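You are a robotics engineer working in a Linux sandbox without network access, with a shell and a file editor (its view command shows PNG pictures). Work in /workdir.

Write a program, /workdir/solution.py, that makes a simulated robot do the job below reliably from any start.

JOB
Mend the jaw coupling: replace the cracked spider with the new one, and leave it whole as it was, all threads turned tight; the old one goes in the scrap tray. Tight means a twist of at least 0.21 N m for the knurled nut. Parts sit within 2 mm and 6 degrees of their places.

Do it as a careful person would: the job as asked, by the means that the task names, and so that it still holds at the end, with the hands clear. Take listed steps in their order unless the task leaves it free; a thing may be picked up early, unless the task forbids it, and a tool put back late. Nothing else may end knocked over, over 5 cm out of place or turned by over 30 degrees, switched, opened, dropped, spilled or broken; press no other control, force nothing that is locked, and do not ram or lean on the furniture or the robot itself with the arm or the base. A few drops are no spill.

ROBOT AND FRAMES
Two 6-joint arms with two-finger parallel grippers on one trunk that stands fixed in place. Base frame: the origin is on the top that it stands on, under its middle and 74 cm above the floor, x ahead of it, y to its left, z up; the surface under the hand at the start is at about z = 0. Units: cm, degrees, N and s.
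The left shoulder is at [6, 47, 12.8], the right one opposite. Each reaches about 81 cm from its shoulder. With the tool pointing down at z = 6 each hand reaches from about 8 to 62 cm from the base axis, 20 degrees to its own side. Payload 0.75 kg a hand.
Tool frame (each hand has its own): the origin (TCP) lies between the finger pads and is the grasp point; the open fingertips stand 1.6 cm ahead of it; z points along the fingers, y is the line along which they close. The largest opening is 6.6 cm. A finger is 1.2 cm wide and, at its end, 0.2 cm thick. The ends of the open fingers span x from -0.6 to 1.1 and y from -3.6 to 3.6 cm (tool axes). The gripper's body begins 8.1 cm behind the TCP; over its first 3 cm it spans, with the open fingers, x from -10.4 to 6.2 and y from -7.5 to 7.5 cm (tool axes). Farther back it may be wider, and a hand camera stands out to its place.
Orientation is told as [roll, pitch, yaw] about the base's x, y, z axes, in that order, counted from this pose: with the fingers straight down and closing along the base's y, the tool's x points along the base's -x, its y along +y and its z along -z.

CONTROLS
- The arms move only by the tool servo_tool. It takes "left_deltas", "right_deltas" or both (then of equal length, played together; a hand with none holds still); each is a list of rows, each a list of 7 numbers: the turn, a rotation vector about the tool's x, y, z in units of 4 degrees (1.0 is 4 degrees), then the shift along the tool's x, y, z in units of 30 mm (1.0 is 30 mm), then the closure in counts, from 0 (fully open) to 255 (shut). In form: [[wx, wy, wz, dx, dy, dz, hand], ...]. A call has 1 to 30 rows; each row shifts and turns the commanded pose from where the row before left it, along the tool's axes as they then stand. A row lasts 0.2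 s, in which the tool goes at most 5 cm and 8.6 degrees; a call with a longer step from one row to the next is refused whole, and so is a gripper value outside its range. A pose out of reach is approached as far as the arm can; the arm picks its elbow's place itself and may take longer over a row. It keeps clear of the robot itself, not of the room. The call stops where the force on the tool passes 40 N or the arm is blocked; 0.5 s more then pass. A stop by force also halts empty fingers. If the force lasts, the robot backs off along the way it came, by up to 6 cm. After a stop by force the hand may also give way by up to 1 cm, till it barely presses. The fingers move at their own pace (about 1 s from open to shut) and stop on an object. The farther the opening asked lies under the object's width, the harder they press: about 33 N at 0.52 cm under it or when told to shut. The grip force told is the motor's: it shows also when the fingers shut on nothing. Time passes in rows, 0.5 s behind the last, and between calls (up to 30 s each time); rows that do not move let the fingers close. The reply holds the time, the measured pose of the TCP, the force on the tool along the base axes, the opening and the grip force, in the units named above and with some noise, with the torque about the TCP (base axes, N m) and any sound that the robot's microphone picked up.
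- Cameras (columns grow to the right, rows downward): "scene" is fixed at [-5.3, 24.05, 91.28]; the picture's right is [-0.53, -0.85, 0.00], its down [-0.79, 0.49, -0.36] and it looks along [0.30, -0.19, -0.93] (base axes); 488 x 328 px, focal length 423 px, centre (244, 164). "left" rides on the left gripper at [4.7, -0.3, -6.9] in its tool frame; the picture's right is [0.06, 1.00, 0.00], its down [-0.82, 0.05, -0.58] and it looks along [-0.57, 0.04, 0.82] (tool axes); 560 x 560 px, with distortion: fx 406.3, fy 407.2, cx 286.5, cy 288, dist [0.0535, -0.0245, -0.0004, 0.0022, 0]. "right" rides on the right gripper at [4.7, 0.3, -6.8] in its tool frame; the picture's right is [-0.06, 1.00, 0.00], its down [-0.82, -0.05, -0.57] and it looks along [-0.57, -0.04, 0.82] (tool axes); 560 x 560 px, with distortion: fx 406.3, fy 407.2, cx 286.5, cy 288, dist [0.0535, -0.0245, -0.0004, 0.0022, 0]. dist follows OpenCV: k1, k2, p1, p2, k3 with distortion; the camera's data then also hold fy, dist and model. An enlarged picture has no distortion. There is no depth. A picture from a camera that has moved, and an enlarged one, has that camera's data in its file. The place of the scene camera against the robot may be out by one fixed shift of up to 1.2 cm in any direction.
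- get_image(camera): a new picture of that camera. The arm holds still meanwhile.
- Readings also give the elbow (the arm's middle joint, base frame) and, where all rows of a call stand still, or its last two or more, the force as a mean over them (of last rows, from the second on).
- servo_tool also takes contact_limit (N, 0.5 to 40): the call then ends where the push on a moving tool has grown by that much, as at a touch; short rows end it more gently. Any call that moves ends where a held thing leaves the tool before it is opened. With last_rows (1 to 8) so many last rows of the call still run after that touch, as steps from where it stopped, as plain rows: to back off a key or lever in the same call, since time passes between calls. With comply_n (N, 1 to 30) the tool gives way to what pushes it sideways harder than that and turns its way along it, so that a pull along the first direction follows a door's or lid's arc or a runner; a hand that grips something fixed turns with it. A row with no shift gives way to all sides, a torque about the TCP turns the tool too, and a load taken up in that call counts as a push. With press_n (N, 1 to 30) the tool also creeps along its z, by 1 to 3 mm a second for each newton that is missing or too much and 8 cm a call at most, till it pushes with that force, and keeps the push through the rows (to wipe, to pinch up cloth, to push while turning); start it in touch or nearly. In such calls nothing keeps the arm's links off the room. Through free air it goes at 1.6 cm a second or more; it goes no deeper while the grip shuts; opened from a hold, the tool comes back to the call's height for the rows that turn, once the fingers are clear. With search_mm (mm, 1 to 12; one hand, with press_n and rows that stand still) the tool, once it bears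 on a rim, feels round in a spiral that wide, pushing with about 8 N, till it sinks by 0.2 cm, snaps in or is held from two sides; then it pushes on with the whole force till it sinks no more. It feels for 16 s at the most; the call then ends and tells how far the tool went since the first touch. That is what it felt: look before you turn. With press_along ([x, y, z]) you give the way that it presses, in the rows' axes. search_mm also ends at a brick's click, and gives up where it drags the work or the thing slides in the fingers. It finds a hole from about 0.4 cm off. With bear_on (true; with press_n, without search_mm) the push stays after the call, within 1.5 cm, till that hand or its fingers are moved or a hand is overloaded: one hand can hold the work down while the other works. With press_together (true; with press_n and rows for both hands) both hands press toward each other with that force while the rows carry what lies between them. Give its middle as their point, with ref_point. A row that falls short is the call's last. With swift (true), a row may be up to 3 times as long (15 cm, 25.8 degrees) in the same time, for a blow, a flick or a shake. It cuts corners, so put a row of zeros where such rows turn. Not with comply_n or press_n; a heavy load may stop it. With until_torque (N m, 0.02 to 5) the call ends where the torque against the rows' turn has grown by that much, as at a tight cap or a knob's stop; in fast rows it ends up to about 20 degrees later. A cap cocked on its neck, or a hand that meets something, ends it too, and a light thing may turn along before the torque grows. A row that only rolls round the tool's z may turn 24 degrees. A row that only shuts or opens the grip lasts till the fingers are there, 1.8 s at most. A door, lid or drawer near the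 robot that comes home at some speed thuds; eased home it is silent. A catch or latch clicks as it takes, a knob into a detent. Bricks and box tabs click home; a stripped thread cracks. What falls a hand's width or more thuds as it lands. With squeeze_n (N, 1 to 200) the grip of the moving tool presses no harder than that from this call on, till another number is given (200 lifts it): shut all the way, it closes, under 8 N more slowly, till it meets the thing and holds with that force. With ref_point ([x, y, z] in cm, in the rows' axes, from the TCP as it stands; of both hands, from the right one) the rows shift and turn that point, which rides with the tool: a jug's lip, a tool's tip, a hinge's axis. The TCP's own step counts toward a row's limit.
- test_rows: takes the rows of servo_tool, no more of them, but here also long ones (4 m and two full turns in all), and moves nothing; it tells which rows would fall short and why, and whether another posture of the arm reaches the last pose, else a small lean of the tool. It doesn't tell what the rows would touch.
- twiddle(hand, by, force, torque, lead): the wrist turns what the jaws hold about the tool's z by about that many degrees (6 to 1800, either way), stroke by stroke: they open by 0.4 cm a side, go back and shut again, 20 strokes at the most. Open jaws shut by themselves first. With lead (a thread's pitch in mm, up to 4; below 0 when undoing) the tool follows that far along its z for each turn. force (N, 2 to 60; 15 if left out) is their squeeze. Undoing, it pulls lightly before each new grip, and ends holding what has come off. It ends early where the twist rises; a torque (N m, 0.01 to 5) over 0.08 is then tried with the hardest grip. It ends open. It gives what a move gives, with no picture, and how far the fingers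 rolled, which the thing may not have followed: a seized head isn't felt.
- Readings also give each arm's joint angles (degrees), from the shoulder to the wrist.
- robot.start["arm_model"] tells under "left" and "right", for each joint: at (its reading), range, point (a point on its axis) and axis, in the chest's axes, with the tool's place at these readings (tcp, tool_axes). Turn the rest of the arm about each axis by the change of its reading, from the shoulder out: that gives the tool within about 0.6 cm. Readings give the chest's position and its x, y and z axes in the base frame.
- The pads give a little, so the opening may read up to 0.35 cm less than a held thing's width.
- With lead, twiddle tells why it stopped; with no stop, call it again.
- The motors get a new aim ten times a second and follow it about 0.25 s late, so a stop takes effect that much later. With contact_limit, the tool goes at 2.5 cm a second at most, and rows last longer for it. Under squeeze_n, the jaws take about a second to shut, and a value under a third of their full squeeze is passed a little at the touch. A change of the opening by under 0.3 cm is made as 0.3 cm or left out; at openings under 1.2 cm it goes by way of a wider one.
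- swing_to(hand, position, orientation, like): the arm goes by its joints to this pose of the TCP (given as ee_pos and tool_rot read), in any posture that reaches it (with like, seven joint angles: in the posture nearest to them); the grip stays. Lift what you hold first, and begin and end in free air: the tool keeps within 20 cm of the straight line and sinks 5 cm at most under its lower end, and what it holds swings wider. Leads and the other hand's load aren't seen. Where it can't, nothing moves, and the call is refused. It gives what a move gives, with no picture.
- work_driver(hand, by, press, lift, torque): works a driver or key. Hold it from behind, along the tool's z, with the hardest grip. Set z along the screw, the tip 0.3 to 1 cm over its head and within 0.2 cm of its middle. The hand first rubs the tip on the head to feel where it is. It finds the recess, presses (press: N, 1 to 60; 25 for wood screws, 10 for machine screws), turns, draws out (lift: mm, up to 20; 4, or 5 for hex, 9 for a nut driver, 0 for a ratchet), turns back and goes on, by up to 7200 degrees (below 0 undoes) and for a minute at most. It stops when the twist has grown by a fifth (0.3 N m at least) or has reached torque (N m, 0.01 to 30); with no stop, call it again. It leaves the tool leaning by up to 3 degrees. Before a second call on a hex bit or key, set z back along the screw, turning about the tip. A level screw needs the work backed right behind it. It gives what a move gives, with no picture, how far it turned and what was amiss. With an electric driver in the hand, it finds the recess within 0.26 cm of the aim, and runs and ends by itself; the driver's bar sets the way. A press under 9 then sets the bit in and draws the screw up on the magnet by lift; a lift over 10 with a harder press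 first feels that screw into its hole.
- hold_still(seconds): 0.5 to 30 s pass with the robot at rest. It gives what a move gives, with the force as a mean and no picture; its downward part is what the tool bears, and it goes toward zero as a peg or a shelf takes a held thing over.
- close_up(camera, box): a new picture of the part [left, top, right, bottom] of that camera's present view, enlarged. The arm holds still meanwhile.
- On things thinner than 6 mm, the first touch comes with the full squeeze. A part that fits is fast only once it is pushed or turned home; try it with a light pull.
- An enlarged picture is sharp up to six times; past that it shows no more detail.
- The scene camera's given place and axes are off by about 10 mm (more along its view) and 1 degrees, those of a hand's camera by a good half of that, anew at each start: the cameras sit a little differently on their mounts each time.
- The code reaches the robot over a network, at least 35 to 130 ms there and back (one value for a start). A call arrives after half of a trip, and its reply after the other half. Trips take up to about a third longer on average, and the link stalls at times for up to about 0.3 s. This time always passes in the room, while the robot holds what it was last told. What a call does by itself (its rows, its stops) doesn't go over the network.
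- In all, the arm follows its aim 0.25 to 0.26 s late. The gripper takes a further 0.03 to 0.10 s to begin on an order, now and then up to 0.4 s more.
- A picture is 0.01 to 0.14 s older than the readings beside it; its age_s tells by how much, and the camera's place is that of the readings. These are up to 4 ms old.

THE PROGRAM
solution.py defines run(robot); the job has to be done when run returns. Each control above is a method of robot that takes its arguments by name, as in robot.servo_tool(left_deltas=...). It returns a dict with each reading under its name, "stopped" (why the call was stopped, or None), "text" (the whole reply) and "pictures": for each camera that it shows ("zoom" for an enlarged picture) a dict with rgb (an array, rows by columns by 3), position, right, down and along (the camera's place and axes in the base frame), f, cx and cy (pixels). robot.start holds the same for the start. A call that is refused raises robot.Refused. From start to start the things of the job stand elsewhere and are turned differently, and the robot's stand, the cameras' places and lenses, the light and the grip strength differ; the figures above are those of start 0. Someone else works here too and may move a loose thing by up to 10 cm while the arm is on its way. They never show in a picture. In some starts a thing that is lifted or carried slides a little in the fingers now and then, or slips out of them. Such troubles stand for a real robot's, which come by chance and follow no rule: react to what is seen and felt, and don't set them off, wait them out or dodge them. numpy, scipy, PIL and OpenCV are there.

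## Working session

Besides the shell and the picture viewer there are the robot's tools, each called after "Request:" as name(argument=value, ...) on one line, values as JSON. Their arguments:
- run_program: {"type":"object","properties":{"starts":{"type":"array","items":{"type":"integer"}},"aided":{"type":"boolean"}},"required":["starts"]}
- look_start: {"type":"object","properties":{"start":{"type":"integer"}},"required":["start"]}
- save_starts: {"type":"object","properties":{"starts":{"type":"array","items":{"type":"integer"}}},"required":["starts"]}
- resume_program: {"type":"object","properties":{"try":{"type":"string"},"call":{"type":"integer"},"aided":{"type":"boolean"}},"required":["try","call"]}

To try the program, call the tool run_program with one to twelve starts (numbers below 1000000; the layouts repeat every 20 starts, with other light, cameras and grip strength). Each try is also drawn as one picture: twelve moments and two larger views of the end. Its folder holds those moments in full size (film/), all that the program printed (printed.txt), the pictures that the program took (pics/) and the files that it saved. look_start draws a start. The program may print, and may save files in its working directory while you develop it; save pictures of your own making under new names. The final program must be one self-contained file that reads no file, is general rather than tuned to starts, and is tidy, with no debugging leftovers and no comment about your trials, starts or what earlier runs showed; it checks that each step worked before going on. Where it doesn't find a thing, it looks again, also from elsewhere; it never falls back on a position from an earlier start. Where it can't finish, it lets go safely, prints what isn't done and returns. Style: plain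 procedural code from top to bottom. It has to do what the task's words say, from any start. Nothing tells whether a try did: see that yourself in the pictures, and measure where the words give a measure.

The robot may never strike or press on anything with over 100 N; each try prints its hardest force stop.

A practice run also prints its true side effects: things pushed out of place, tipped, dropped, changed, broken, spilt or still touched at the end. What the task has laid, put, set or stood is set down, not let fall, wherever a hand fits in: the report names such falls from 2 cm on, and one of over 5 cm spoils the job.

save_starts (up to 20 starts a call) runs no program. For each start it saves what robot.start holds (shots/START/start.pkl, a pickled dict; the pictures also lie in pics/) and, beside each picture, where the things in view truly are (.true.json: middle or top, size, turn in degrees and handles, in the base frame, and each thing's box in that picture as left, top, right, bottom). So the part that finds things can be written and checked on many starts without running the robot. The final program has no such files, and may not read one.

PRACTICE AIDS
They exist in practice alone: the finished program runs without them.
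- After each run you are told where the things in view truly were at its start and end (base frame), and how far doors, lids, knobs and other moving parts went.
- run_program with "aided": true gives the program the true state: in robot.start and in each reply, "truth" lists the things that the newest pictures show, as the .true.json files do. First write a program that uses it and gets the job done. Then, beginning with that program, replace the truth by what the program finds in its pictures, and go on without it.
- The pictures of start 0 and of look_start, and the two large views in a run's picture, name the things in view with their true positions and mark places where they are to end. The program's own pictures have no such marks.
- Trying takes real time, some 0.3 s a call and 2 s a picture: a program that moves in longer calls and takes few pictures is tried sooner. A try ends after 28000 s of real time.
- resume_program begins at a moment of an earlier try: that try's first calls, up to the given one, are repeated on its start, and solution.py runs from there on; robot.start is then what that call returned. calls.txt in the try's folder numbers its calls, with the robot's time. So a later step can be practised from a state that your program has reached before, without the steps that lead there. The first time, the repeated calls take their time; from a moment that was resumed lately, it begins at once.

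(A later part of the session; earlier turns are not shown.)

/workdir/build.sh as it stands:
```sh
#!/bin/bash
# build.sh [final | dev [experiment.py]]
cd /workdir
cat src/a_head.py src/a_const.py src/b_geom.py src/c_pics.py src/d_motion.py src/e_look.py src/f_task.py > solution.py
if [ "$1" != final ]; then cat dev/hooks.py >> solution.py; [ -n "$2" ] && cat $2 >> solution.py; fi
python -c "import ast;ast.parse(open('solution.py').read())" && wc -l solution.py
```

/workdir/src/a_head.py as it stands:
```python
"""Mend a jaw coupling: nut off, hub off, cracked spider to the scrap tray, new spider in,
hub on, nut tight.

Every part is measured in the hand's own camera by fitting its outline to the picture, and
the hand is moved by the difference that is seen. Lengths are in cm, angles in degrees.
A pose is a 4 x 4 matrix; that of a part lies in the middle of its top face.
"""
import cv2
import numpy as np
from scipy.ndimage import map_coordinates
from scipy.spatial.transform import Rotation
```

```bash
cd /workdir && cat src/f_task.py
```

```text
# ---------------------------------------------------------------- choosing arm, place and turn

def by_nearness(point):
    return sorted(world["arms"], key=lambda arm: apart(arm["shoulder"], point))


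def stretch(arm, point):
    """How far out a place is for an arm; the coupling counts for more, as it is high."""
    return apart(arm["shoulder"], point) - (0 if apart(point, world["fixture"][:3, 3]) < 1.5 else 3.5)


def arm_for(source, target):
    """The arm that best reaches both places, or else the first."""
    best = min(world["arms"], key=lambda arm: max(stretch(arm, source), stretch(arm, target)))
    if max(stretch(best, source), stretch(best, target)) < 57.3:
        return best
    return by_nearness(source)[0]


def lean_for(arm, *places):
    """A far place is reached with the fingers leaning outward."""
    return float(np.clip(max(2.5 * (stretch(arm, place) - 50) * (stretch(arm, place) < 58) for place in places), 0, 18))


def box_points(half_x, half_y, z, spacing=1.5):
    xs, ys = [np.linspace(-half, half, int(2 * half / spacing) + 2) for half in (half_x, half_y)]
    return np.array([(x, y, z) for x in xs for y in ys])


def obstacles(part):
    """Points on the tops of everything that the hand must keep clear of."""
    fixture, rim = world["fixture"], box_points(*TRAY_HALF, TRAY_RIM)
    points = [world["tall"] + [0, 0, 30], ring(5.0, 30), apply(fixture, ring(2.9, STUD_TOP)),
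              apply(fixture, box_points(BLOCK_HALF, BLOCK_HALF, BLOCK_TOP)),
              apply(fixture, box_points(PLATE_HALF, PLATE_HALF, PLATE_TOP)),
              apply(world["poses"]["tray"], rim[(np.abs(rim[:, :2]) == TRAY_HALF).any(1)])]
    for other in (NUT, HUB, OLD, NEW):
        if other is not part and other["name"] in world["poses"]:
            points.append(apply(world["poses"][other["name"]], ring(other["radius"], 0, 12)))
    return np.vstack(points)


def roomiest(arm, part, hands):
    """Of those poses of the hand, the one that keeps best clear and turns the wrist least."""
    things = obstacles(part)
    if apart(hands[0][:3, 3], world["fixture"][:3, 3]) < 1.5:
        things = things[things[:, 2] > 20]
    hull = np.vstack([box_points(8.3, 7.5, -8.1, 3.0) - [2.1, 0, 0], box_points(2.5, 3, -4.5, 3.0) + [5.5, 0, 0]]
                     + [[(x, side * y, z)] * 4 for side in (1, -1) for x in (-0.6, 1.1)
                        for y, z in ((3.6, 1.6), (4.9, -1.5), (6.5, -4.5))])

    def cost(hand):
        points = apply(hand, hull)
        gaps = np.where(things[:, 2] > points[:, 2:] - 0.3, apart(points[:, None], things), 9).min(1)
        twist = abs(wrap(yaw_of(hand) - bearing(arm, hand[:3, 3])))
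        high = shift(z=3) @ hand
        return ((np.maximum(2.5 - gaps, 0) ** 2).sum() + (twist / 60) ** 2 + 100 * (twist > 160)
                + 20 * apart(within_reach(arm, high)[:3, 3], high[:3, 3]))

    return min(hands, key=cost)


def free_spot(part, arms):
    """A bare place near the coupling that those arms reach."""
    room = cv2.distanceTransform(np.uint8(world["free"]), cv2.DIST_L2, 5)
    things = obstacles(part)
    gaps = apart(CELLS[:, :, None], things)
    to_fixture = apart(CELLS, world["fixture"][:3, 3])
    shortfalls = [5.5 - room, 6.5 - gaps.min(2), 11 - gaps[:, :, things[:, 2] > 20].min(2), 14.5 - to_fixture]
    for arm in arms:
        out = apart(CELLS, arm["shoulder"])
        shortfalls += [out - (50 if len(arms) == 1 else 55), 28 - out, 3 * (out - 59)]
    cost = to_fixture + sum((np.maximum(shortfall, 0) * 2) ** 2 for shortfall in shortfalls)
    return CELLS.reshape(-1, 3)[cost.argmin()]


# ---------------------------------------------------------------- picking up and setting down

def grasp_pose(part, M, yaw, lean):
    """The hand on a part, about at that yaw; a spider is taken by two opposite legs."""
    twist = yaw - heading(M[:3, 0])
    if part["legs"]:
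        twist -= wrap(twist - 30, 60)
    return M @ hand_pose((0, 0, 0.009 * lean - part["grip"]), twist, lean) @ shift(-0.2, 0, -1.0)


def guesses(part):
    """Where the part was last seen, then the shaft if it was near, then all that looks like it."""
    last = world["poses"].get(part["name"])
    turned = np.eye(4) if last is None else frame(upright(last)[:3, :3])
    if last is not None:
        yield last if on_shaft(last) else shift(last[0, 3], last[1, 3], min(last[2, 3], part["height"] + 1)) @ turned
        if apart(last[:3, 3], world["fixture"][:3, 3]) < 8:
            yield shift(*world["fixture"][:2, 3], part["seat"]) @ turned
    for view in lookouts():
        for M in blobs(view, part["colour"], part["radius"], part["height"], 0.0 if part is HUB else part["height"])[:2]:
            yield M @ turned


def hover_over(part, target):
    """Find a part and stop over it, with the arm that suits the way to the target."""
    for guess in guesses(part):
        for _ in range(4):
            arm = use(arm_for(guess[:3, 3], target))
            arm["lean"] = lean_for(arm, guess[:3, 3], target)
            yaws = bearing(arm, guess[:3, 3]) + np.arange(-180, 180, 15)
            hand = roomiest(arm, part, [grasp_pose(part, upright(guess), yaw, arm["lean"]) for yaw in yaws])
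            travel(arm, shift(z=3.5 if on_shaft(guess) else 6.5) @ hand)
            M = see_part(arm, part, guess)
            if M is None:
                break
            turned_by = wrap(heading(M[:3, 0]) - heading(guess[:3, 0]), 60)
            if apart(M[:3, 3], guess[:3, 3]) < 2 and abs(turned_by) < 10:
                return arm, M
            guess = M
    raise Unfinished(f"the {part['name']} is nowhere to be seen")


def pick_up(arm, part, M):
    yaw = yaw_of(true_pose(arm))
    for above in (part["grip"] + 1.4, 0, 0, 0):
        goal = shift(z=above) @ grasp_pose(part, M, yaw, arm["lean"])
        if above == 0 and true_pose(arm)[2, 3] > goal[2, 3] + 1:
            settle(arm, shift(z=true_pose(arm)[2, 3] - goal[2, 3]) @ goal, 0.15)
            if not climb(arm, goal[:3, 3], step=0.7):
                raise Mishap(f"the fingers met something beside the {part['name']}")
        settle(arm, goal, 0.2 if above else 0.1)
        seen = see_part(arm, part, M)
        if seen is None or apart(seen[:3, 3], M[:3, 3]) > 1.5:
            raise Mishap(f"the {part['name']} is no longer where it was")
        M = seen
        error = difference(true_pose(arm), grasp_pose(part, M, yaw, arm["lean"]))
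        if above == 0 and np.linalg.norm(error[3:] * [1, 1, 0.6]) < 0.15:
            break
    grip(arm, part)
    if part["legs"]:
        M = M @ turn("z", 60 * round((yaw_of(true_pose(arm)) + 90 - heading(M[:3, 0])) / 60))
    arm["holds"], arm["in_hand"] = part, inverse(true_pose(arm)) @ M
    arm["in_hand"][1, 3] = 0
    if not on_shaft(M):
        move(arm, shift(z=4) @ true_pose(arm), pace=1.0)
    elif not lift_to(arm, STUD_TOP + part["height"] + 0.8):
        let_go(arm)
        raise Mishap(f"the {part['name']} does not come off")


def grip(arm, part, squeeze=None):
    set_opening(arm, 0, squeeze or part["squeeze"])
    if not -0.45 - 0.1 * part["legs"] < arm["opening"] - 2 * part["radius"] < 0.25:
        raise Mishap(f"the fingers did not close properly on the {part['name']}")


def lift_to(arm, top):
    """Draw the held part up the shaft till its top is that high."""
    return climb(arm, true_pose(arm)[:3, 3] + [0, 0, top - held_pose(arm)[2, 3]], give=1.6, slack=0.1)


def let_go(arm):
    """Open the fingers and draw them up out of the way."""
    part, arm["holds"] = arm["holds"], None
    if part:
        world["poses"][part["name"]] = upright(true_pose(arm) @ arm["in_hand"])
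    set_opening(arm, WIDE_OPEN)
    if true_pose(arm)[2, 3] < 15:
        move(arm, shift(z=3) @ true_pose(arm), pace=1.0)


def holding_at(arm, point, yaw):
    """The pose of the hand that has the held part upright at a point, with that yaw of its own."""
    return shift(*point) @ turn("z", yaw) @ inverse(arm["in_hand"])


def held_pose(arm):
    return true_pose(arm) @ arm["in_hand"]


def set_down(arm, place, floor=0.0):
    """Lower the held part till it stands, and let go. Tells whether the place was free."""
    part = arm["holds"]
    rest = np.r_[place[:2], floor + part["height"]]
    hand = roomiest(arm, part, [holding_at(arm, rest, yaw) for yaw in range(0, 360, 15)])
    yaw = heading((hand @ arm["in_hand"])[:3, 0])
    travel(arm, shift(z=4) @ hand)
    see_in_hand(arm)
    settle(arm, holding_at(arm, rest + [0, 0, 3.5], yaw), 0.2)
    climb(arm, holding_at(arm, rest - [0, 0, 2.0], yaw)[:3, 3], slack=0.1)
    if held_pose(arm)[2, 3] > rest[2] + 1.1:
        move(arm, shift(z=4) @ true_pose(arm))
        return False
    let_go(arm)
    return True


def put_aside(arm, arms):
    """Set the held part down on the bare table, in reach of those arms."""
    for _ in range(4):
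        spot = free_spot(arm["holds"], arms)
        if set_down(arm, spot):
            return
        world["free"] &= apart(CELLS, spot) > 3
    raise Unfinished(f"there is no free place for the {arm['holds']['name']}")


def put_in_tray(arm):
    for _ in range(5):
        tray = world["poses"]["tray"]
        yaw = bearing(arm, tray[:3, 3])
        travel(arm, hand_pose(apply(shift(*tray[:2, 3]) @ turn("z", yaw), [-5, 0, 14]), yaw))
        seen, _ = see_tray(see_in_hand(arm), tray)
        if seen is None:
            break
        world["poses"]["tray"] = seen
        if stretch(arm, seen[:3, 3]) > 57.3:
            return put_aside(arm, world["arms"])
        if apart(seen[:3, 3], tray[:3, 3]) < 2.5 and set_down(arm, seen[:3, 3], TRAY_FLOOR):
            return
    put_aside(arm, [arm])
    find_tray()


def measure_at_shaft(arm):
    """Where the held part is against the fixture, from one picture that shows both."""
    view, part = see_in_hand(arm), arm["holds"]
    anchor(arm, without(view, [silhouette(view, held_pose(arm), part["radius"] + 0.1, part["height"])]),
           world["open_face"])
    return held_pose(arm)


def centre_over_stud(arm, point, yaw):
    """Bring the held part to a point over the stud, looking until it is there."""
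    for _ in range(4):
        settle(arm, holding_at(arm, point, yaw))
        held = measure_at_shaft(arm)
        if apart(held[:3, 3], point) < 0.1 and tilt_of(held) < 1.0:
            return


def put_on_shaft(arm):
    """Slide the held part down the shaft, turning it a little where its jaws or legs do not mesh."""
    part = arm["holds"]
    axis = world["fixture"][:3, 3]
    seat_yaw = world["slot_yaw"] if part["legs"] else heading(world["fixture"][:3, 0])
    period, twists, meshes_at = {
        NUT["name"]: (10, [], NUT_SEAT + THREAD_LENGTH),
        HUB["name"]: (120, sorted(range(-60, 61, 5), key=abs), SPIDER_SEAT + HUB["height"]),
    }.get(part["name"], (60, sorted(range(-28, 33, 4), key=abs), JAW_TOP + NEW["height"]))
    clear, entry = STUD_TOP + part["height"] + 0.8, STUD_TOP + part["bore"] + 0.4
    yaw = min(seat_yaw + np.arange(0, 360, period),
              key=lambda yaw: abs(wrap(yaw_of(holding_at(arm, axis, yaw)) - bearing(arm, axis))))

    def lower_to(top, aside, yaw, **options):
        return climb(arm, holding_at(arm, axis + aside + [0, 0, top], yaw)[:3, 3], **options)

    travel(arm, holding_at(arm, axis + [0, 0, clear + 0.7], yaw))
    measure_at_shaft(arm)
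    settle(arm, holding_at(arm, axis + [0, 0, clear], yaw), 0.15)
    for aside in np.vstack([np.zeros((2, 3)), ring(0.13, 0, 5), ring(0.26, 0, 7)]):
        centre_over_stud(arm, axis + aside + [0, 0, entry], yaw)
        lower_to(max(entry - 1.4, meshes_at), aside, yaw, give=0.9, step=0.35)
        if measure_at_shaft(arm)[2, 3] < entry - 0.8:
            break
        lift_to(arm, entry)
    else:
        lift_to(arm, clear)
        put_aside(arm, [arm])
        raise Mishap(f"the {part['name']} does not go over the stud")
    for twist in twists:
        lower_to(min(meshes_at + 0.35, held_pose(arm)[2, 3]), np.zeros(3), yaw, give=1.2, slack=0.06)
        held = measure_at_shaft(arm)
        nudge(arm, difference(true_pose(arm), holding_at(arm, held[:3, 3], yaw + twist)))
        lower_to(part["seat"] - 0.4, np.zeros(3), yaw + twist, give=0.7, step=0.4, slack=0.08)
        if measure_at_shaft(arm)[2, 3] < part["seat"] + 0.45:
            break
        lift_to(arm, meshes_at + 0.3)
    else:
        lower_to(meshes_at - 0.5, np.zeros(3), yaw, step=0.3, slack=0.08)
    let_go(arm)


def carry(arm, part, M, target, deliver):
    """Pick a part up and deliver it. If the arm cannot reach the target, it hands the part on by
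    way of the table."""
    pick_up(arm, part, M)
    if stretch(arm, target) < 57.3:
        deliver(arm)
    else:
        put_aside(arm, world["arms"])


def free_hands():
    for arm in world["arms"]:
        if arm["holds"]:
            put_aside(arm, [arm])
        elif arm["closure"] or true_pose(arm)[2, 3] < 15:
            let_go(arm)


# ---------------------------------------------------------------- the nut

def roll(arm, angle, pace=20.0, **options):
    """Turn the wrist alone, counterclockwise as seen from above."""
    count = int(np.ceil(abs(angle) / pace)) + 1
    return send(arm, [np.array([0, 0, -angle / count / 4, 0, 0, 0])] * count, **options)


def twist_of(arm):
    return wrap(yaw_of(true_pose(arm)) - bearing(arm, arm["read"][:3, 3]))


def wind_back(arm, twist):
    """Turn the wrist to that twist with the fingers clear of the nut."""
    set_opening(arm, 2 * NUT["radius"] + 1.8)
    for _ in range(3):
        if not roll(arm, twist - twist_of(arm))["stopped"]:
            return
    raise Mishap("the wrist cannot turn round the nut")


def grip_nut(arm, twist, squeeze=None):
    """Shut the fingers on the nut, on its axis, with the wrist at that twist. Gives the nut's height."""
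    axis = world["fixture"][:3, 3]
    height = world["poses"][NUT["name"]][2, 3]
    if true_pose(arm)[2, 3] > height + 1.5:
        settle(arm, hand_pose(axis + [0, 0, height + 2.0], yaw_of(true_pose(arm))), 0.15)
        if not climb(arm, axis + [0, 0, height + 0.8]):
            raise Mishap("the fingers met something beside the nut")
    wind_back(arm, twist)
    M = see_part(arm, NUT, world["poses"][NUT["name"]])
    if M is None or not on_shaft(M):
        raise Mishap("the nut is not on the stud")
    settle(arm, hand_pose(axis + [0, 0, M[2, 3] + 1.0 - NUT["grip"]], bearing(arm, axis) + twist), 0.1)
    grip(arm, NUT, squeeze)
    return M[2, 3]


def unscrew(arm):
    for _ in range(12):
        height = grip_nut(arm, -150)
        roll(arm, 300, pace=15)
        if height > NUT_SEAT + THREAD_LENGTH - 0.06:
            break
    wind_back(arm, 0)
    let_go(arm)


def run_down(arm):
    """Turn the nut down its thread with a light grip. Tells whether it has come to its seat."""
    for stroke in range(14):
        height = grip_nut(arm, 150, squeeze=12)
        if stroke >= 4 and height > NUT_SEAT + THREAD_LENGTH - 0.1:
            return False
        nudge(arm, np.array([0, 0, 0, 0, 0, -0.15]))
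        if roll(arm, -300, pace=12, until_torque=0.1)["stopped"] and height < NUT_SEAT + 0.25:
            return True
    return False


def feel_twist(arm):
    """Turn the wrist clockwise by a little. Gives the torque against it."""
    reply = send(arm, [np.array([0, 0, 0.5, 0, 0, 0]), np.zeros(6), np.zeros(6)])
    return -np.dot(reply[arm["side"] + "_torque"], arm["read"][:3, 2])


def tighten(arm):
    """Twist the seated nut with the hardest grip. Gives the most it took, less the wrist's friction."""
    wind_back(arm, 68)
    friction = np.mean([feel_twist(arm) for _ in range(4)][1:])
    grip_nut(arm, 60)
    felt, most, opening = [0.0], 0.0, arm["opening"]
    for _ in range(30):
        felt.append(feel_twist(arm) - friction)
        most = max(most, np.mean(felt[-2:]))
        slipping = arm["opening"] < opening - 0.14 or most > TIGHT and np.mean(felt[-2:]) < most - 0.1
        if most > TIGHTEN_TO or slipping:
            break
    wind_back(arm, 0)
    return most


# ---------------------------------------------------------------- the steps of the job
# Each step looks first. It tells that it is done, or else does a round of work and is called again.

def at_coupling():
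    return world["fixture"][:3, 3]


def get_ready():
    for arm in world["arms"]:
        if "mount" not in arm:
            calibrate_camera(arm)
    find_fixture()
    survey()
    for part in (NUT, HUB, OLD):
        world["poses"][part["name"]] = world["fixture"] @ shift(z=part["seat"])
    world["slot_yaw"] = heading(world["fixture"][:3, 0])
    return True


def take_off(part):
    world["open_face"] = part["rests_on"]
    arm, M = hover_over(part, at_coupling())
    if M[2, 3] < 4.5 and apart(M[:3, 3], at_coupling()) > 9:
        return True
    if part is NUT and on_shaft(M):
        unscrew(arm)
        arm, M = hover_over(part, at_coupling())
    carry(arm, part, M, at_coupling(), lambda arm: put_aside(arm, [arm]))
    return False


def scrap_old_spider():
    arm, M = hover_over(OLD, world["poses"]["tray"][:3, 3])
    if M[2, 3] < TRAY_RIM and share(look(arm), "brass", apply(M, ring(3.5, -OLD["height"]))) > 0.55:
        return True
    if on_shaft(M) and M[2, 3] < JAW_TOP + 1.0:
        world["slot_yaw"] += 30 * round((heading(M[:3, 0]) - world["slot_yaw"]) / 30)
    carry(arm, OLD, M, world["poses"]["tray"][:3, 3], put_in_tray)
    return False


def put_on(part):
    world["open_face"] = part["rests_on"]
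    arm, M = hover_over(part, at_coupling())
    if on_shaft(M) and M[2, 3] < part["seat"] + 0.25:
        return True
    carry(arm, part, M, at_coupling(), put_on_shaft)
    return False


def fasten_nut():
    world["open_face"] = NUT["rests_on"]
    arm, M = hover_over(NUT, at_coupling())
    if not on_shaft(M) or M[2, 3] > NUT_SEAT + THREAD_LENGTH + 0.3 or tilt_of(M) > 6:
        carry(arm, NUT, M, at_coupling(), put_on_shaft)
    elif M[2, 3] < NUT_SEAT + 0.2 and world.get("twist", 0) > TIGHT + 0.04:
        return True
    elif run_down(arm):
        world["twist"] = tighten(arm)
    else:
        unscrew(arm)
        arm, M = hover_over(NUT, at_coupling())
        carry(arm, NUT, M, at_coupling(), put_on_shaft)
    return False


def clear_hands():
    use(None)
    return True


STEPS = [("find the coupling, the tray and the new spider", get_ready),
         ("take off the nut", lambda: take_off(NUT)),
         ("take off the upper hub", lambda: take_off(HUB)),
         ("put the cracked spider in the scrap tray", scrap_old_spider),
         ("put in the new spider", lambda: put_on(NEW)),
         ("put back the upper hub", lambda: put_on(HUB)),
         ("put back the nut and turn it tight", fasten_nut),
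         ("make sure that the cracked spider lies in the tray", scrap_old_spider),
         ("draw the hands clear", clear_hands)]


def see_through(step, rounds=12):
    for _ in range(rounds):
        try:
            if "free" in world:
                free_hands()
            if step():
                return
        except Mishap as mishap:
            print(f"Trying again: {mishap}.")
    raise Unfinished("it did not work in many tries")


def give_up():
    """Set down what is held and draw the hands back, as far as that can be done."""
    for action in (free_hands, free_hands, clear_hands):
        try:
            action()
        except (Mishap, Unfinished, world["robot"].Refused) as trouble:
            print(f"While letting go: {trouble}.")


def run(robot):
    world.clear()
    world.update(robot=robot, poses={})
    world["arms"] = [make_arm("right"), make_arm("left")]
    for number, (_, step) in enumerate(STEPS):
        try:
            see_through(step)
        except (Unfinished, robot.Refused) as trouble:
            print(f"Stopped: {trouble}. Not done: " + "; ".join(words for words, _ in STEPS[number:]) + ".")
            give_up()
            return
    print(f"The coupling is mended. The nut took a twist of {world['twist']:.2f} N m.")
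```

```bash
cd /workdir && ./build.sh dev
```

```text
1428 solution.py
```

Request:
run_program(starts=[0,1,8], aided=true)

```text
start 0: the program ran to its end; ended at 757 s after 646 calls; force stops 0; side effects: none; picture: runs/017_start0/film.png
truly, at the start (base frame, cm): new spider middle [21.5, -6.6, 0.8], turned 156.0 degrees; upper coupling hub middle [29.0, 5.0, 9.4], turned -90.0 degrees; knurled nut middle [29.0, 5.0, 11.7], turned -90.0 degrees; cracked spider middle [29.0, 5.0, 8.2], turned -90.0 degrees; scrap top [25.7, 23.2, 0.4], turned -53.0 degrees; scrap tray middle [25.7, 23.2, 1.5], turned -53.0 degrees; leaflet middle [53.0, 9.4, 13.3], turned -103.0 degrees
truly, at the end (base frame, cm): new spider middle [29.0, 5.1, 8.2], turned 150.0 degrees; upper coupling hub middle [29.0, 5.0, 9.4], turned -91.0 degrees; knurled nut middle [29.0, 5.0, 11.7], turned 169.0 degrees; cracked spider middle [25.0, 23.3, 1.2], turned -46.0 degrees; scrap top [25.7, 23.2, 0.4], turned -54.0 degrees; scrap tray middle [25.7, 23.2, 1.5], turned -54.0 degrees
[-0.01 -0.01  0.06] [-0.  -0.3  0.3]
[584 662s]  grip_nut -> 12.57 op 2.86
[586 672s]  roll -> -300 q6 -148.9 op 2.86 T [0.02, 0.15, 0.04] F [-0.1, 0.1, 2.5] at [28.99  6.56 13.03]
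[589 677s]  fit_fixture -> q 0.99/1 [28.68  6.45 12.59] yaw -1.1 tilt 0.1
[589 677s]  see_part -> nut q 0.78/1 [28.68  6.51 12.5 ] yaw 18.8 tilt 1.0 TRUE [29.0, 5.0, 11.9] 34.0 0
[592 679s]  settle -> n=3 [0.04 0.01 0.04] [ 0.1 -0.2  0.2]
[594 683s]  grip_nut -> 12.50 op 2.86
[596 689s]  roll -> -300 q6 -149.5 op 2.86 T [0.1, -0.08, 0.1] F [2.1, -5.2, 0.1] at [28.82  6.66 13.11]
[599 695s]  fit_fixture -> q 0.98/1 [28.68  6.44 12.59] yaw -1.1 tilt 0.1
[599 695s]  see_part -> nut q 0.93/1 [28.68  6.53 12.38] yaw 18.8 tilt 1.2 TRUE [29.0, 5.0, 11.8] 94.0 0
[603 699s]  settle -> n=4 [0.01 0.   0.03] [-0.  -0.4 -0.2]
[605 702s]  grip_nut -> 12.38 op 2.86
[607 711s]  !! servo_tool stopped in row 26 (left hand): the torque grew by the amount asked; the commanded pose is now the measured one ['stopped in row 26 (left hand): the torque grew by the amount asked; the commanded pose is now the measured one']
[607 711s]  roll -> -300 q6 -133.8 op 2.89 T [-0.04, -0.08, -0.11] F [1.8, -1.5, 0.1] at [29.05  6.63 12.93]
[607 711s] tighten CKPT
[610 716s]  feel_twist -> 0.03 op 4.66
[611 717s]  feel_twist -> 0.04 op 4.66
[612 718s]  feel_twist -> 0.04 op 4.66
[613 720s]  feel_twist -> 0.03 op 4.66
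[616 722s]  fit_fixture -> q 0.93/1 [28.64  6.72 12.6 ] yaw -1.2 tilt 0.2
[616 722s]  see_part -> nut q 0.94/1 [28.72  6.46 12.3 ] yaw 18.8 tilt 0.1 TRUE [29.0, 5.0, 11.7] 172.0 0
[622 728s]  settle -> n=6 [-0.1 -0.  -0. ] [0.1 0.2 0.6]
[624 730s]  grip_nut -> 12.30 op 2.89
[625 731s]  feel_twist -> 0.06 op 2.86
[626 732s]  feel_twist -> 0.10 op 2.82
[627 734s]  feel_twist -> 0.25 op 2.82
[628 735s]  feel_twist -> 0.31 op 2.82
[629 736s]  feel_twist -> 0.31 op 2.82
[630 737s]  feel_twist -> 0.33 op 2.82
[631 738s]  feel_twist -> 0.33 op 2.82
[632 740s]  feel_twist -> 0.43 op 2.82
[636 745s] hover_over nut
[638 746s]  fit_fixture -> q 0.97/1 [28.9   6.39 12.54] yaw -1.2 tilt 0.3
[638 746s]  see_part -> nut q 0.99/1 [28.69  6.45 12.26] yaw 18.8 tilt 0.2 TRUE [29.0, 5.0, 11.7] 169.0 0
[638 746s] hover_over -> left yaw -76 lean 0
[638 746s] hover_over cracked spider
[641 750s]  see_part -> cracked spider q 0.87/88 [24.5  24.8   2.03] yaw 42.7 tilt 0.6 TRUE [25.0, 23.3, 1.2] -46.0 0
[641 750s] hover_over -> left yaw -47 lean 0
The coupling is mended. The nut took a twist of 0.34 N m.
[646 757s] end; cpu 13

start 1: the program ran to its end; ended at 321 s after 271 calls; force stops 0; side effects: none; picture: runs/017_start1/film.png
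truly, at the start (base frame, cm): new spider middle [19.8, -20.6, 0.8], turned 111.0 degrees; upper coupling hub middle [34.0, -5.0, 9.4], turned -90.0 degrees; knurled nut middle [34.0, -5.0, 11.7], turned -90.0 degrees; cracked spider middle [34.0, -5.0, 8.2], turned -90.0 degrees; scrap top [30.7, 17.1, 0.4], turned -59.0 degrees; scrap tray middle [30.7, 17.1, 1.5], turned -59.0 degrees; leaflet middle [57.0, -5.9, 13.3], turned -108.0 degrees
truly, at the end (base frame, cm): new spider middle [19.8, -20.6, 0.8], turned 111.0 degrees; upper coupling hub middle [34.0, -5.0, 9.4], turned -90.0 degrees; knurled nut middle [20.1, -9.0, 0.6], turned 170.0 degrees; cracked spider middle [34.0, -5.0, 8.2], turned -90.0 degrees; scrap top [30.7, 17.1, 0.4], turned -59.0 degrees; scrap tray middle [30.7, 17.1, 1.5], turned -59.0 degrees
ilt 0.0
[243 294s]   see_part -> upper hub q 0.93/1 [33.85 -4.32 11.14] yaw 2.2 tilt 0.6 TRUE [34.0, -5.0, 9.4] -90.0 0
[243 294s]  hover_over -> right yaw 57 lean 2
[243 294s]  pick_up upper hub
[244 295s]   settle -> n=1 [-0.05 -0.   -0.3 ] [-1.4  0.5  0.3]
[245 295s]   fit_fixture -> q 0.86/1 [33.93 -4.34 12.63] yaw 2.2 tilt 0.0
[245 295s]   see_part -> upper hub q 0.89/84 None TRUE [34.0, -5.0, 9.4] -90.0 0
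Trying again: the upper hub is no longer where it was.
[247 298s] take_off CKPT
[247 298s]  hover_over upper hub
[249 299s]   fit_fixture -> q 0.85/1 [33.79 -4.31 12.55] yaw 2.1 tilt 0.1
[249 299s]   see_part -> upper hub q 0.94/1 [33.82 -4.33 11.14] yaw 2.2 tilt 0.8 TRUE [34.0, -5.0, 9.4] -90.0 0
[249 299s]  hover_over -> right yaw 56 lean 2
[249 299s]  pick_up upper hub
[251 301s]   settle -> n=2 [-0.02 -0.01  0.02] [-1.1  0.   0.1]
[252 301s]   fit_fixture -> q 0.97/1 [33.87 -4.35 12.63] yaw 2.2 tilt 0.0
[252 301s]   see_part -> upper hub q 0.88/1 [33.8  -4.34 11.15] yaw 2.2 tilt 0.3 TRUE [34.0, -5.0, 9.4] -90.0 0
[253 302s]   settle -> n=1 [ 0.12 -0.02  0.06] [-0.2 -0.1  0. ]
[257 306s]   climb -> True n=4 to [33.88 -4.21 11.18] at [33.92 -4.2  11.22]
[257 306s]   settle -> n=0 [-0.03 -0.01 -0.04] [-0.1  0.1 -0.1]
[258 306s]   fit_fixture -> q 0.90/1 [33.8  -4.35 12.58] yaw 2.2 tilt 0.1
[258 306s]   see_part -> upper hub q 0.79/28 None TRUE [34.0, -5.0, 9.4] -90.0 0
Trying again: the upper hub is no longer where it was.
[260 309s] take_off CKPT
[260 309s]  hover_over upper hub
[262 310s]   fit_fixture -> q 0.93/1 [33.81 -4.37 12.64] yaw 2.1 tilt 0.0
[262 310s]   see_part -> upper hub q 0.93/84 None TRUE [34.0, -5.0, 9.4] -90.0 0
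[264 311s]   fit_fixture -> q 0.94/1 [33.84 -4.33 12.57] yaw 2.1 tilt 0.1
[264 311s]   see_part -> upper hub q 0.92/1 [33.83 -4.33 11.15] yaw 2.2 tilt 0.4 TRUE [34.0, -5.0, 9.4] -90.0 0
[264 311s]  hover_over -> right yaw 57 lean 2
[264 311s]  pick_up upper hub
[266 313s]   settle -> n=2 [-0.03 -0.03 -0.19] [-0.8  0.   0.2]
[267 313s]   fit_fixture -> q 0.93/1 [33.81 -4.36 12.59] yaw 2.2 tilt 0.1
[267 313s]   see_part -> upper hub q 0.92/84 None TRUE [34.0, -5.0, 9.4] -90.0 0
Trying again: the upper hub is no longer where it was.
Stopped: it did not work in many tries. Not done: take off the upper hub; put the cracked spider in the scrap tray; put in the new spider; put back the upper hub; put back the nut and turn it tight; make sure that the cracked spider lies in the tray; draw the hands clear.
[271 321s] end; cpu 11

start 8: the program ran to its end; ended at 289 s after 189 calls; force stops 0; side effects: wc nut on the floor; picture: runs/017_start8/film.png
truly, at the start (base frame, cm): new spider middle [34.7, -14.5, 0.8], turned -58.0 degrees; upper coupling hub middle [34.0, 0.0, 9.4], turned -90.0 degrees; knurled nut middle [34.0, 0.0, 11.7], turned -90.0 degrees; cracked spider middle [34.0, 0.0, 8.2], turned -90.0 degrees; scrap top [35.4, 27.8, 0.4], turned -88.0 degrees; scrap tray middle [35.4, 27.8, 1.5], turned -88.0 degrees; leaflet middle [62.5, 11.2, 13.3], turned -87.0 degrees
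truly, at the end (base frame, cm): new spider middle [34.7, -14.5, 0.8], turned -58.0 degrees; upper coupling hub middle [34.0, 0.0, 9.4], turned -91.0 degrees; scrap top [35.4, 27.8, 0.4], turned -88.0 degrees; scrap tray middle [35.4, 27.8, 1.5], turned -88.0 degrees
 170s]   grip_nut -> 12.93 op 2.8
[111 174s]   roll -> 300 q6 -150.3 op 2.8 T [0.21, 0.12, -0.1] F [1.4, 0.3, 0.2] at [34.11 -1.34 13.85]
[114 180s]   fit_fixture -> q 0.95/1 [34.19 -1.28 12.6 ] yaw -0.9 tilt 0.0
[114 180s]   see_part -> nut q 0.99/1 [34.17 -1.28 13.05] yaw -1.0 tilt 1.8 TRUE [34.0, 0.0, 12.4] -152.0 0
[119 184s]   settle -> n=5 [-0.    0.08 -0.08] [-0.6 -0.1 -0.1]
[121 187s]   grip_nut -> 13.05 op 2.8
[122 192s]   roll -> 300 q6 -150.4 op 2.8 T [-0.01, 0.07, -0.04] F [1.8, 4.0, -0.5] at [34.11 -1.35 13.93]
[126 199s]  hover_over nut
[128 200s]   fit_fixture -> q 0.98/1 [34.13 -1.39 12.48] yaw -0.9 tilt 0.2
[128 200s]   see_part -> nut q 0.97/1 [34.22 -1.21 13.07] yaw -1.0 tilt 1.2 TRUE [34.0, 0.0, 12.4] 149.0 0
[128 200s]  hover_over -> right yaw 58 lean 9
[128 200s]  pick_up nut
[129 201s]   settle -> n=1 [-0.07  0.11  0.  ] [-0.7 -0.7  0.4]
[130 201s]   fit_fixture -> q 0.98/1 [34.19 -1.29 12.58] yaw -1.0 tilt 0.0
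[130 201s]   see_part -> nut q 0.93/1 [34.22 -1.23 13.08] yaw -1.0 tilt 0.6 TRUE [34.0, 0.0, 12.4] 149.0 0
[130 201s]   settle -> n=0 [-0.06  0.1   0.  ] [-0.1 -0.7  0.3]
[133 204s]   climb -> True n=3 to [34.24 -1.19 13.89] at [34.26 -1.22 13.85]
[133 204s]   settle -> n=0 [-0.02  0.04  0.04] [-0.1 -0.6  0.3]
[134 204s]   fit_fixture -> q 0.95/1 [34.13 -1.24 12.62] yaw -1.0 tilt 0.0
[134 204s]   see_part -> nut q 0.94/1 [34.21 -1.23 13.08] yaw -1.0 tilt 0.3 TRUE [34.0, 0.0, 12.4] 149.0 0
[140 211s]   climb -> True n=4 to [34.2  -1.29 15.18] at [34.13 -1.27 15.23] part [34.16 -1.22 14.65] yaw -0.8 tilt 0.3
[140 211s]  pick_up -> opening 2.8
[140 211s]  free_spot -> [21. -7.  0.]
[140 211s]  set_down [21. -7.  0.]
[141 213s]   !! servo_tool stopped in row 6 (right hand): the held thing left the tool; the commanded pose is now the measured one ['stopped in row 6 (right hand): the held thing left the tool; the commanded pose is now the measured one']
[142 216s]   !! hold_still None ['heard: thud, thud']
Trying again: the nut slipped out of the fingers.
[143 218s] take_off CKPT
[143 218s]  hover_over nut
[146 220s]   see_part -> nut q 0.00/2 None TRUE [-5.6, 92.4, -73.4] -72.0 0
[180 274s]   see_part -> nut q 0.45/30 None 
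Stopped: the nut is nowhere to be seen. Not done: take off the nut; take off the upper hub; put the cracked spider in the scrap tray; put in the new spider; put back the upper hub; put back the nut and turn it tight; make sure that the cracked spider lies in the tray; draw the hands clear.
[189 289s] end; cpu 4
```

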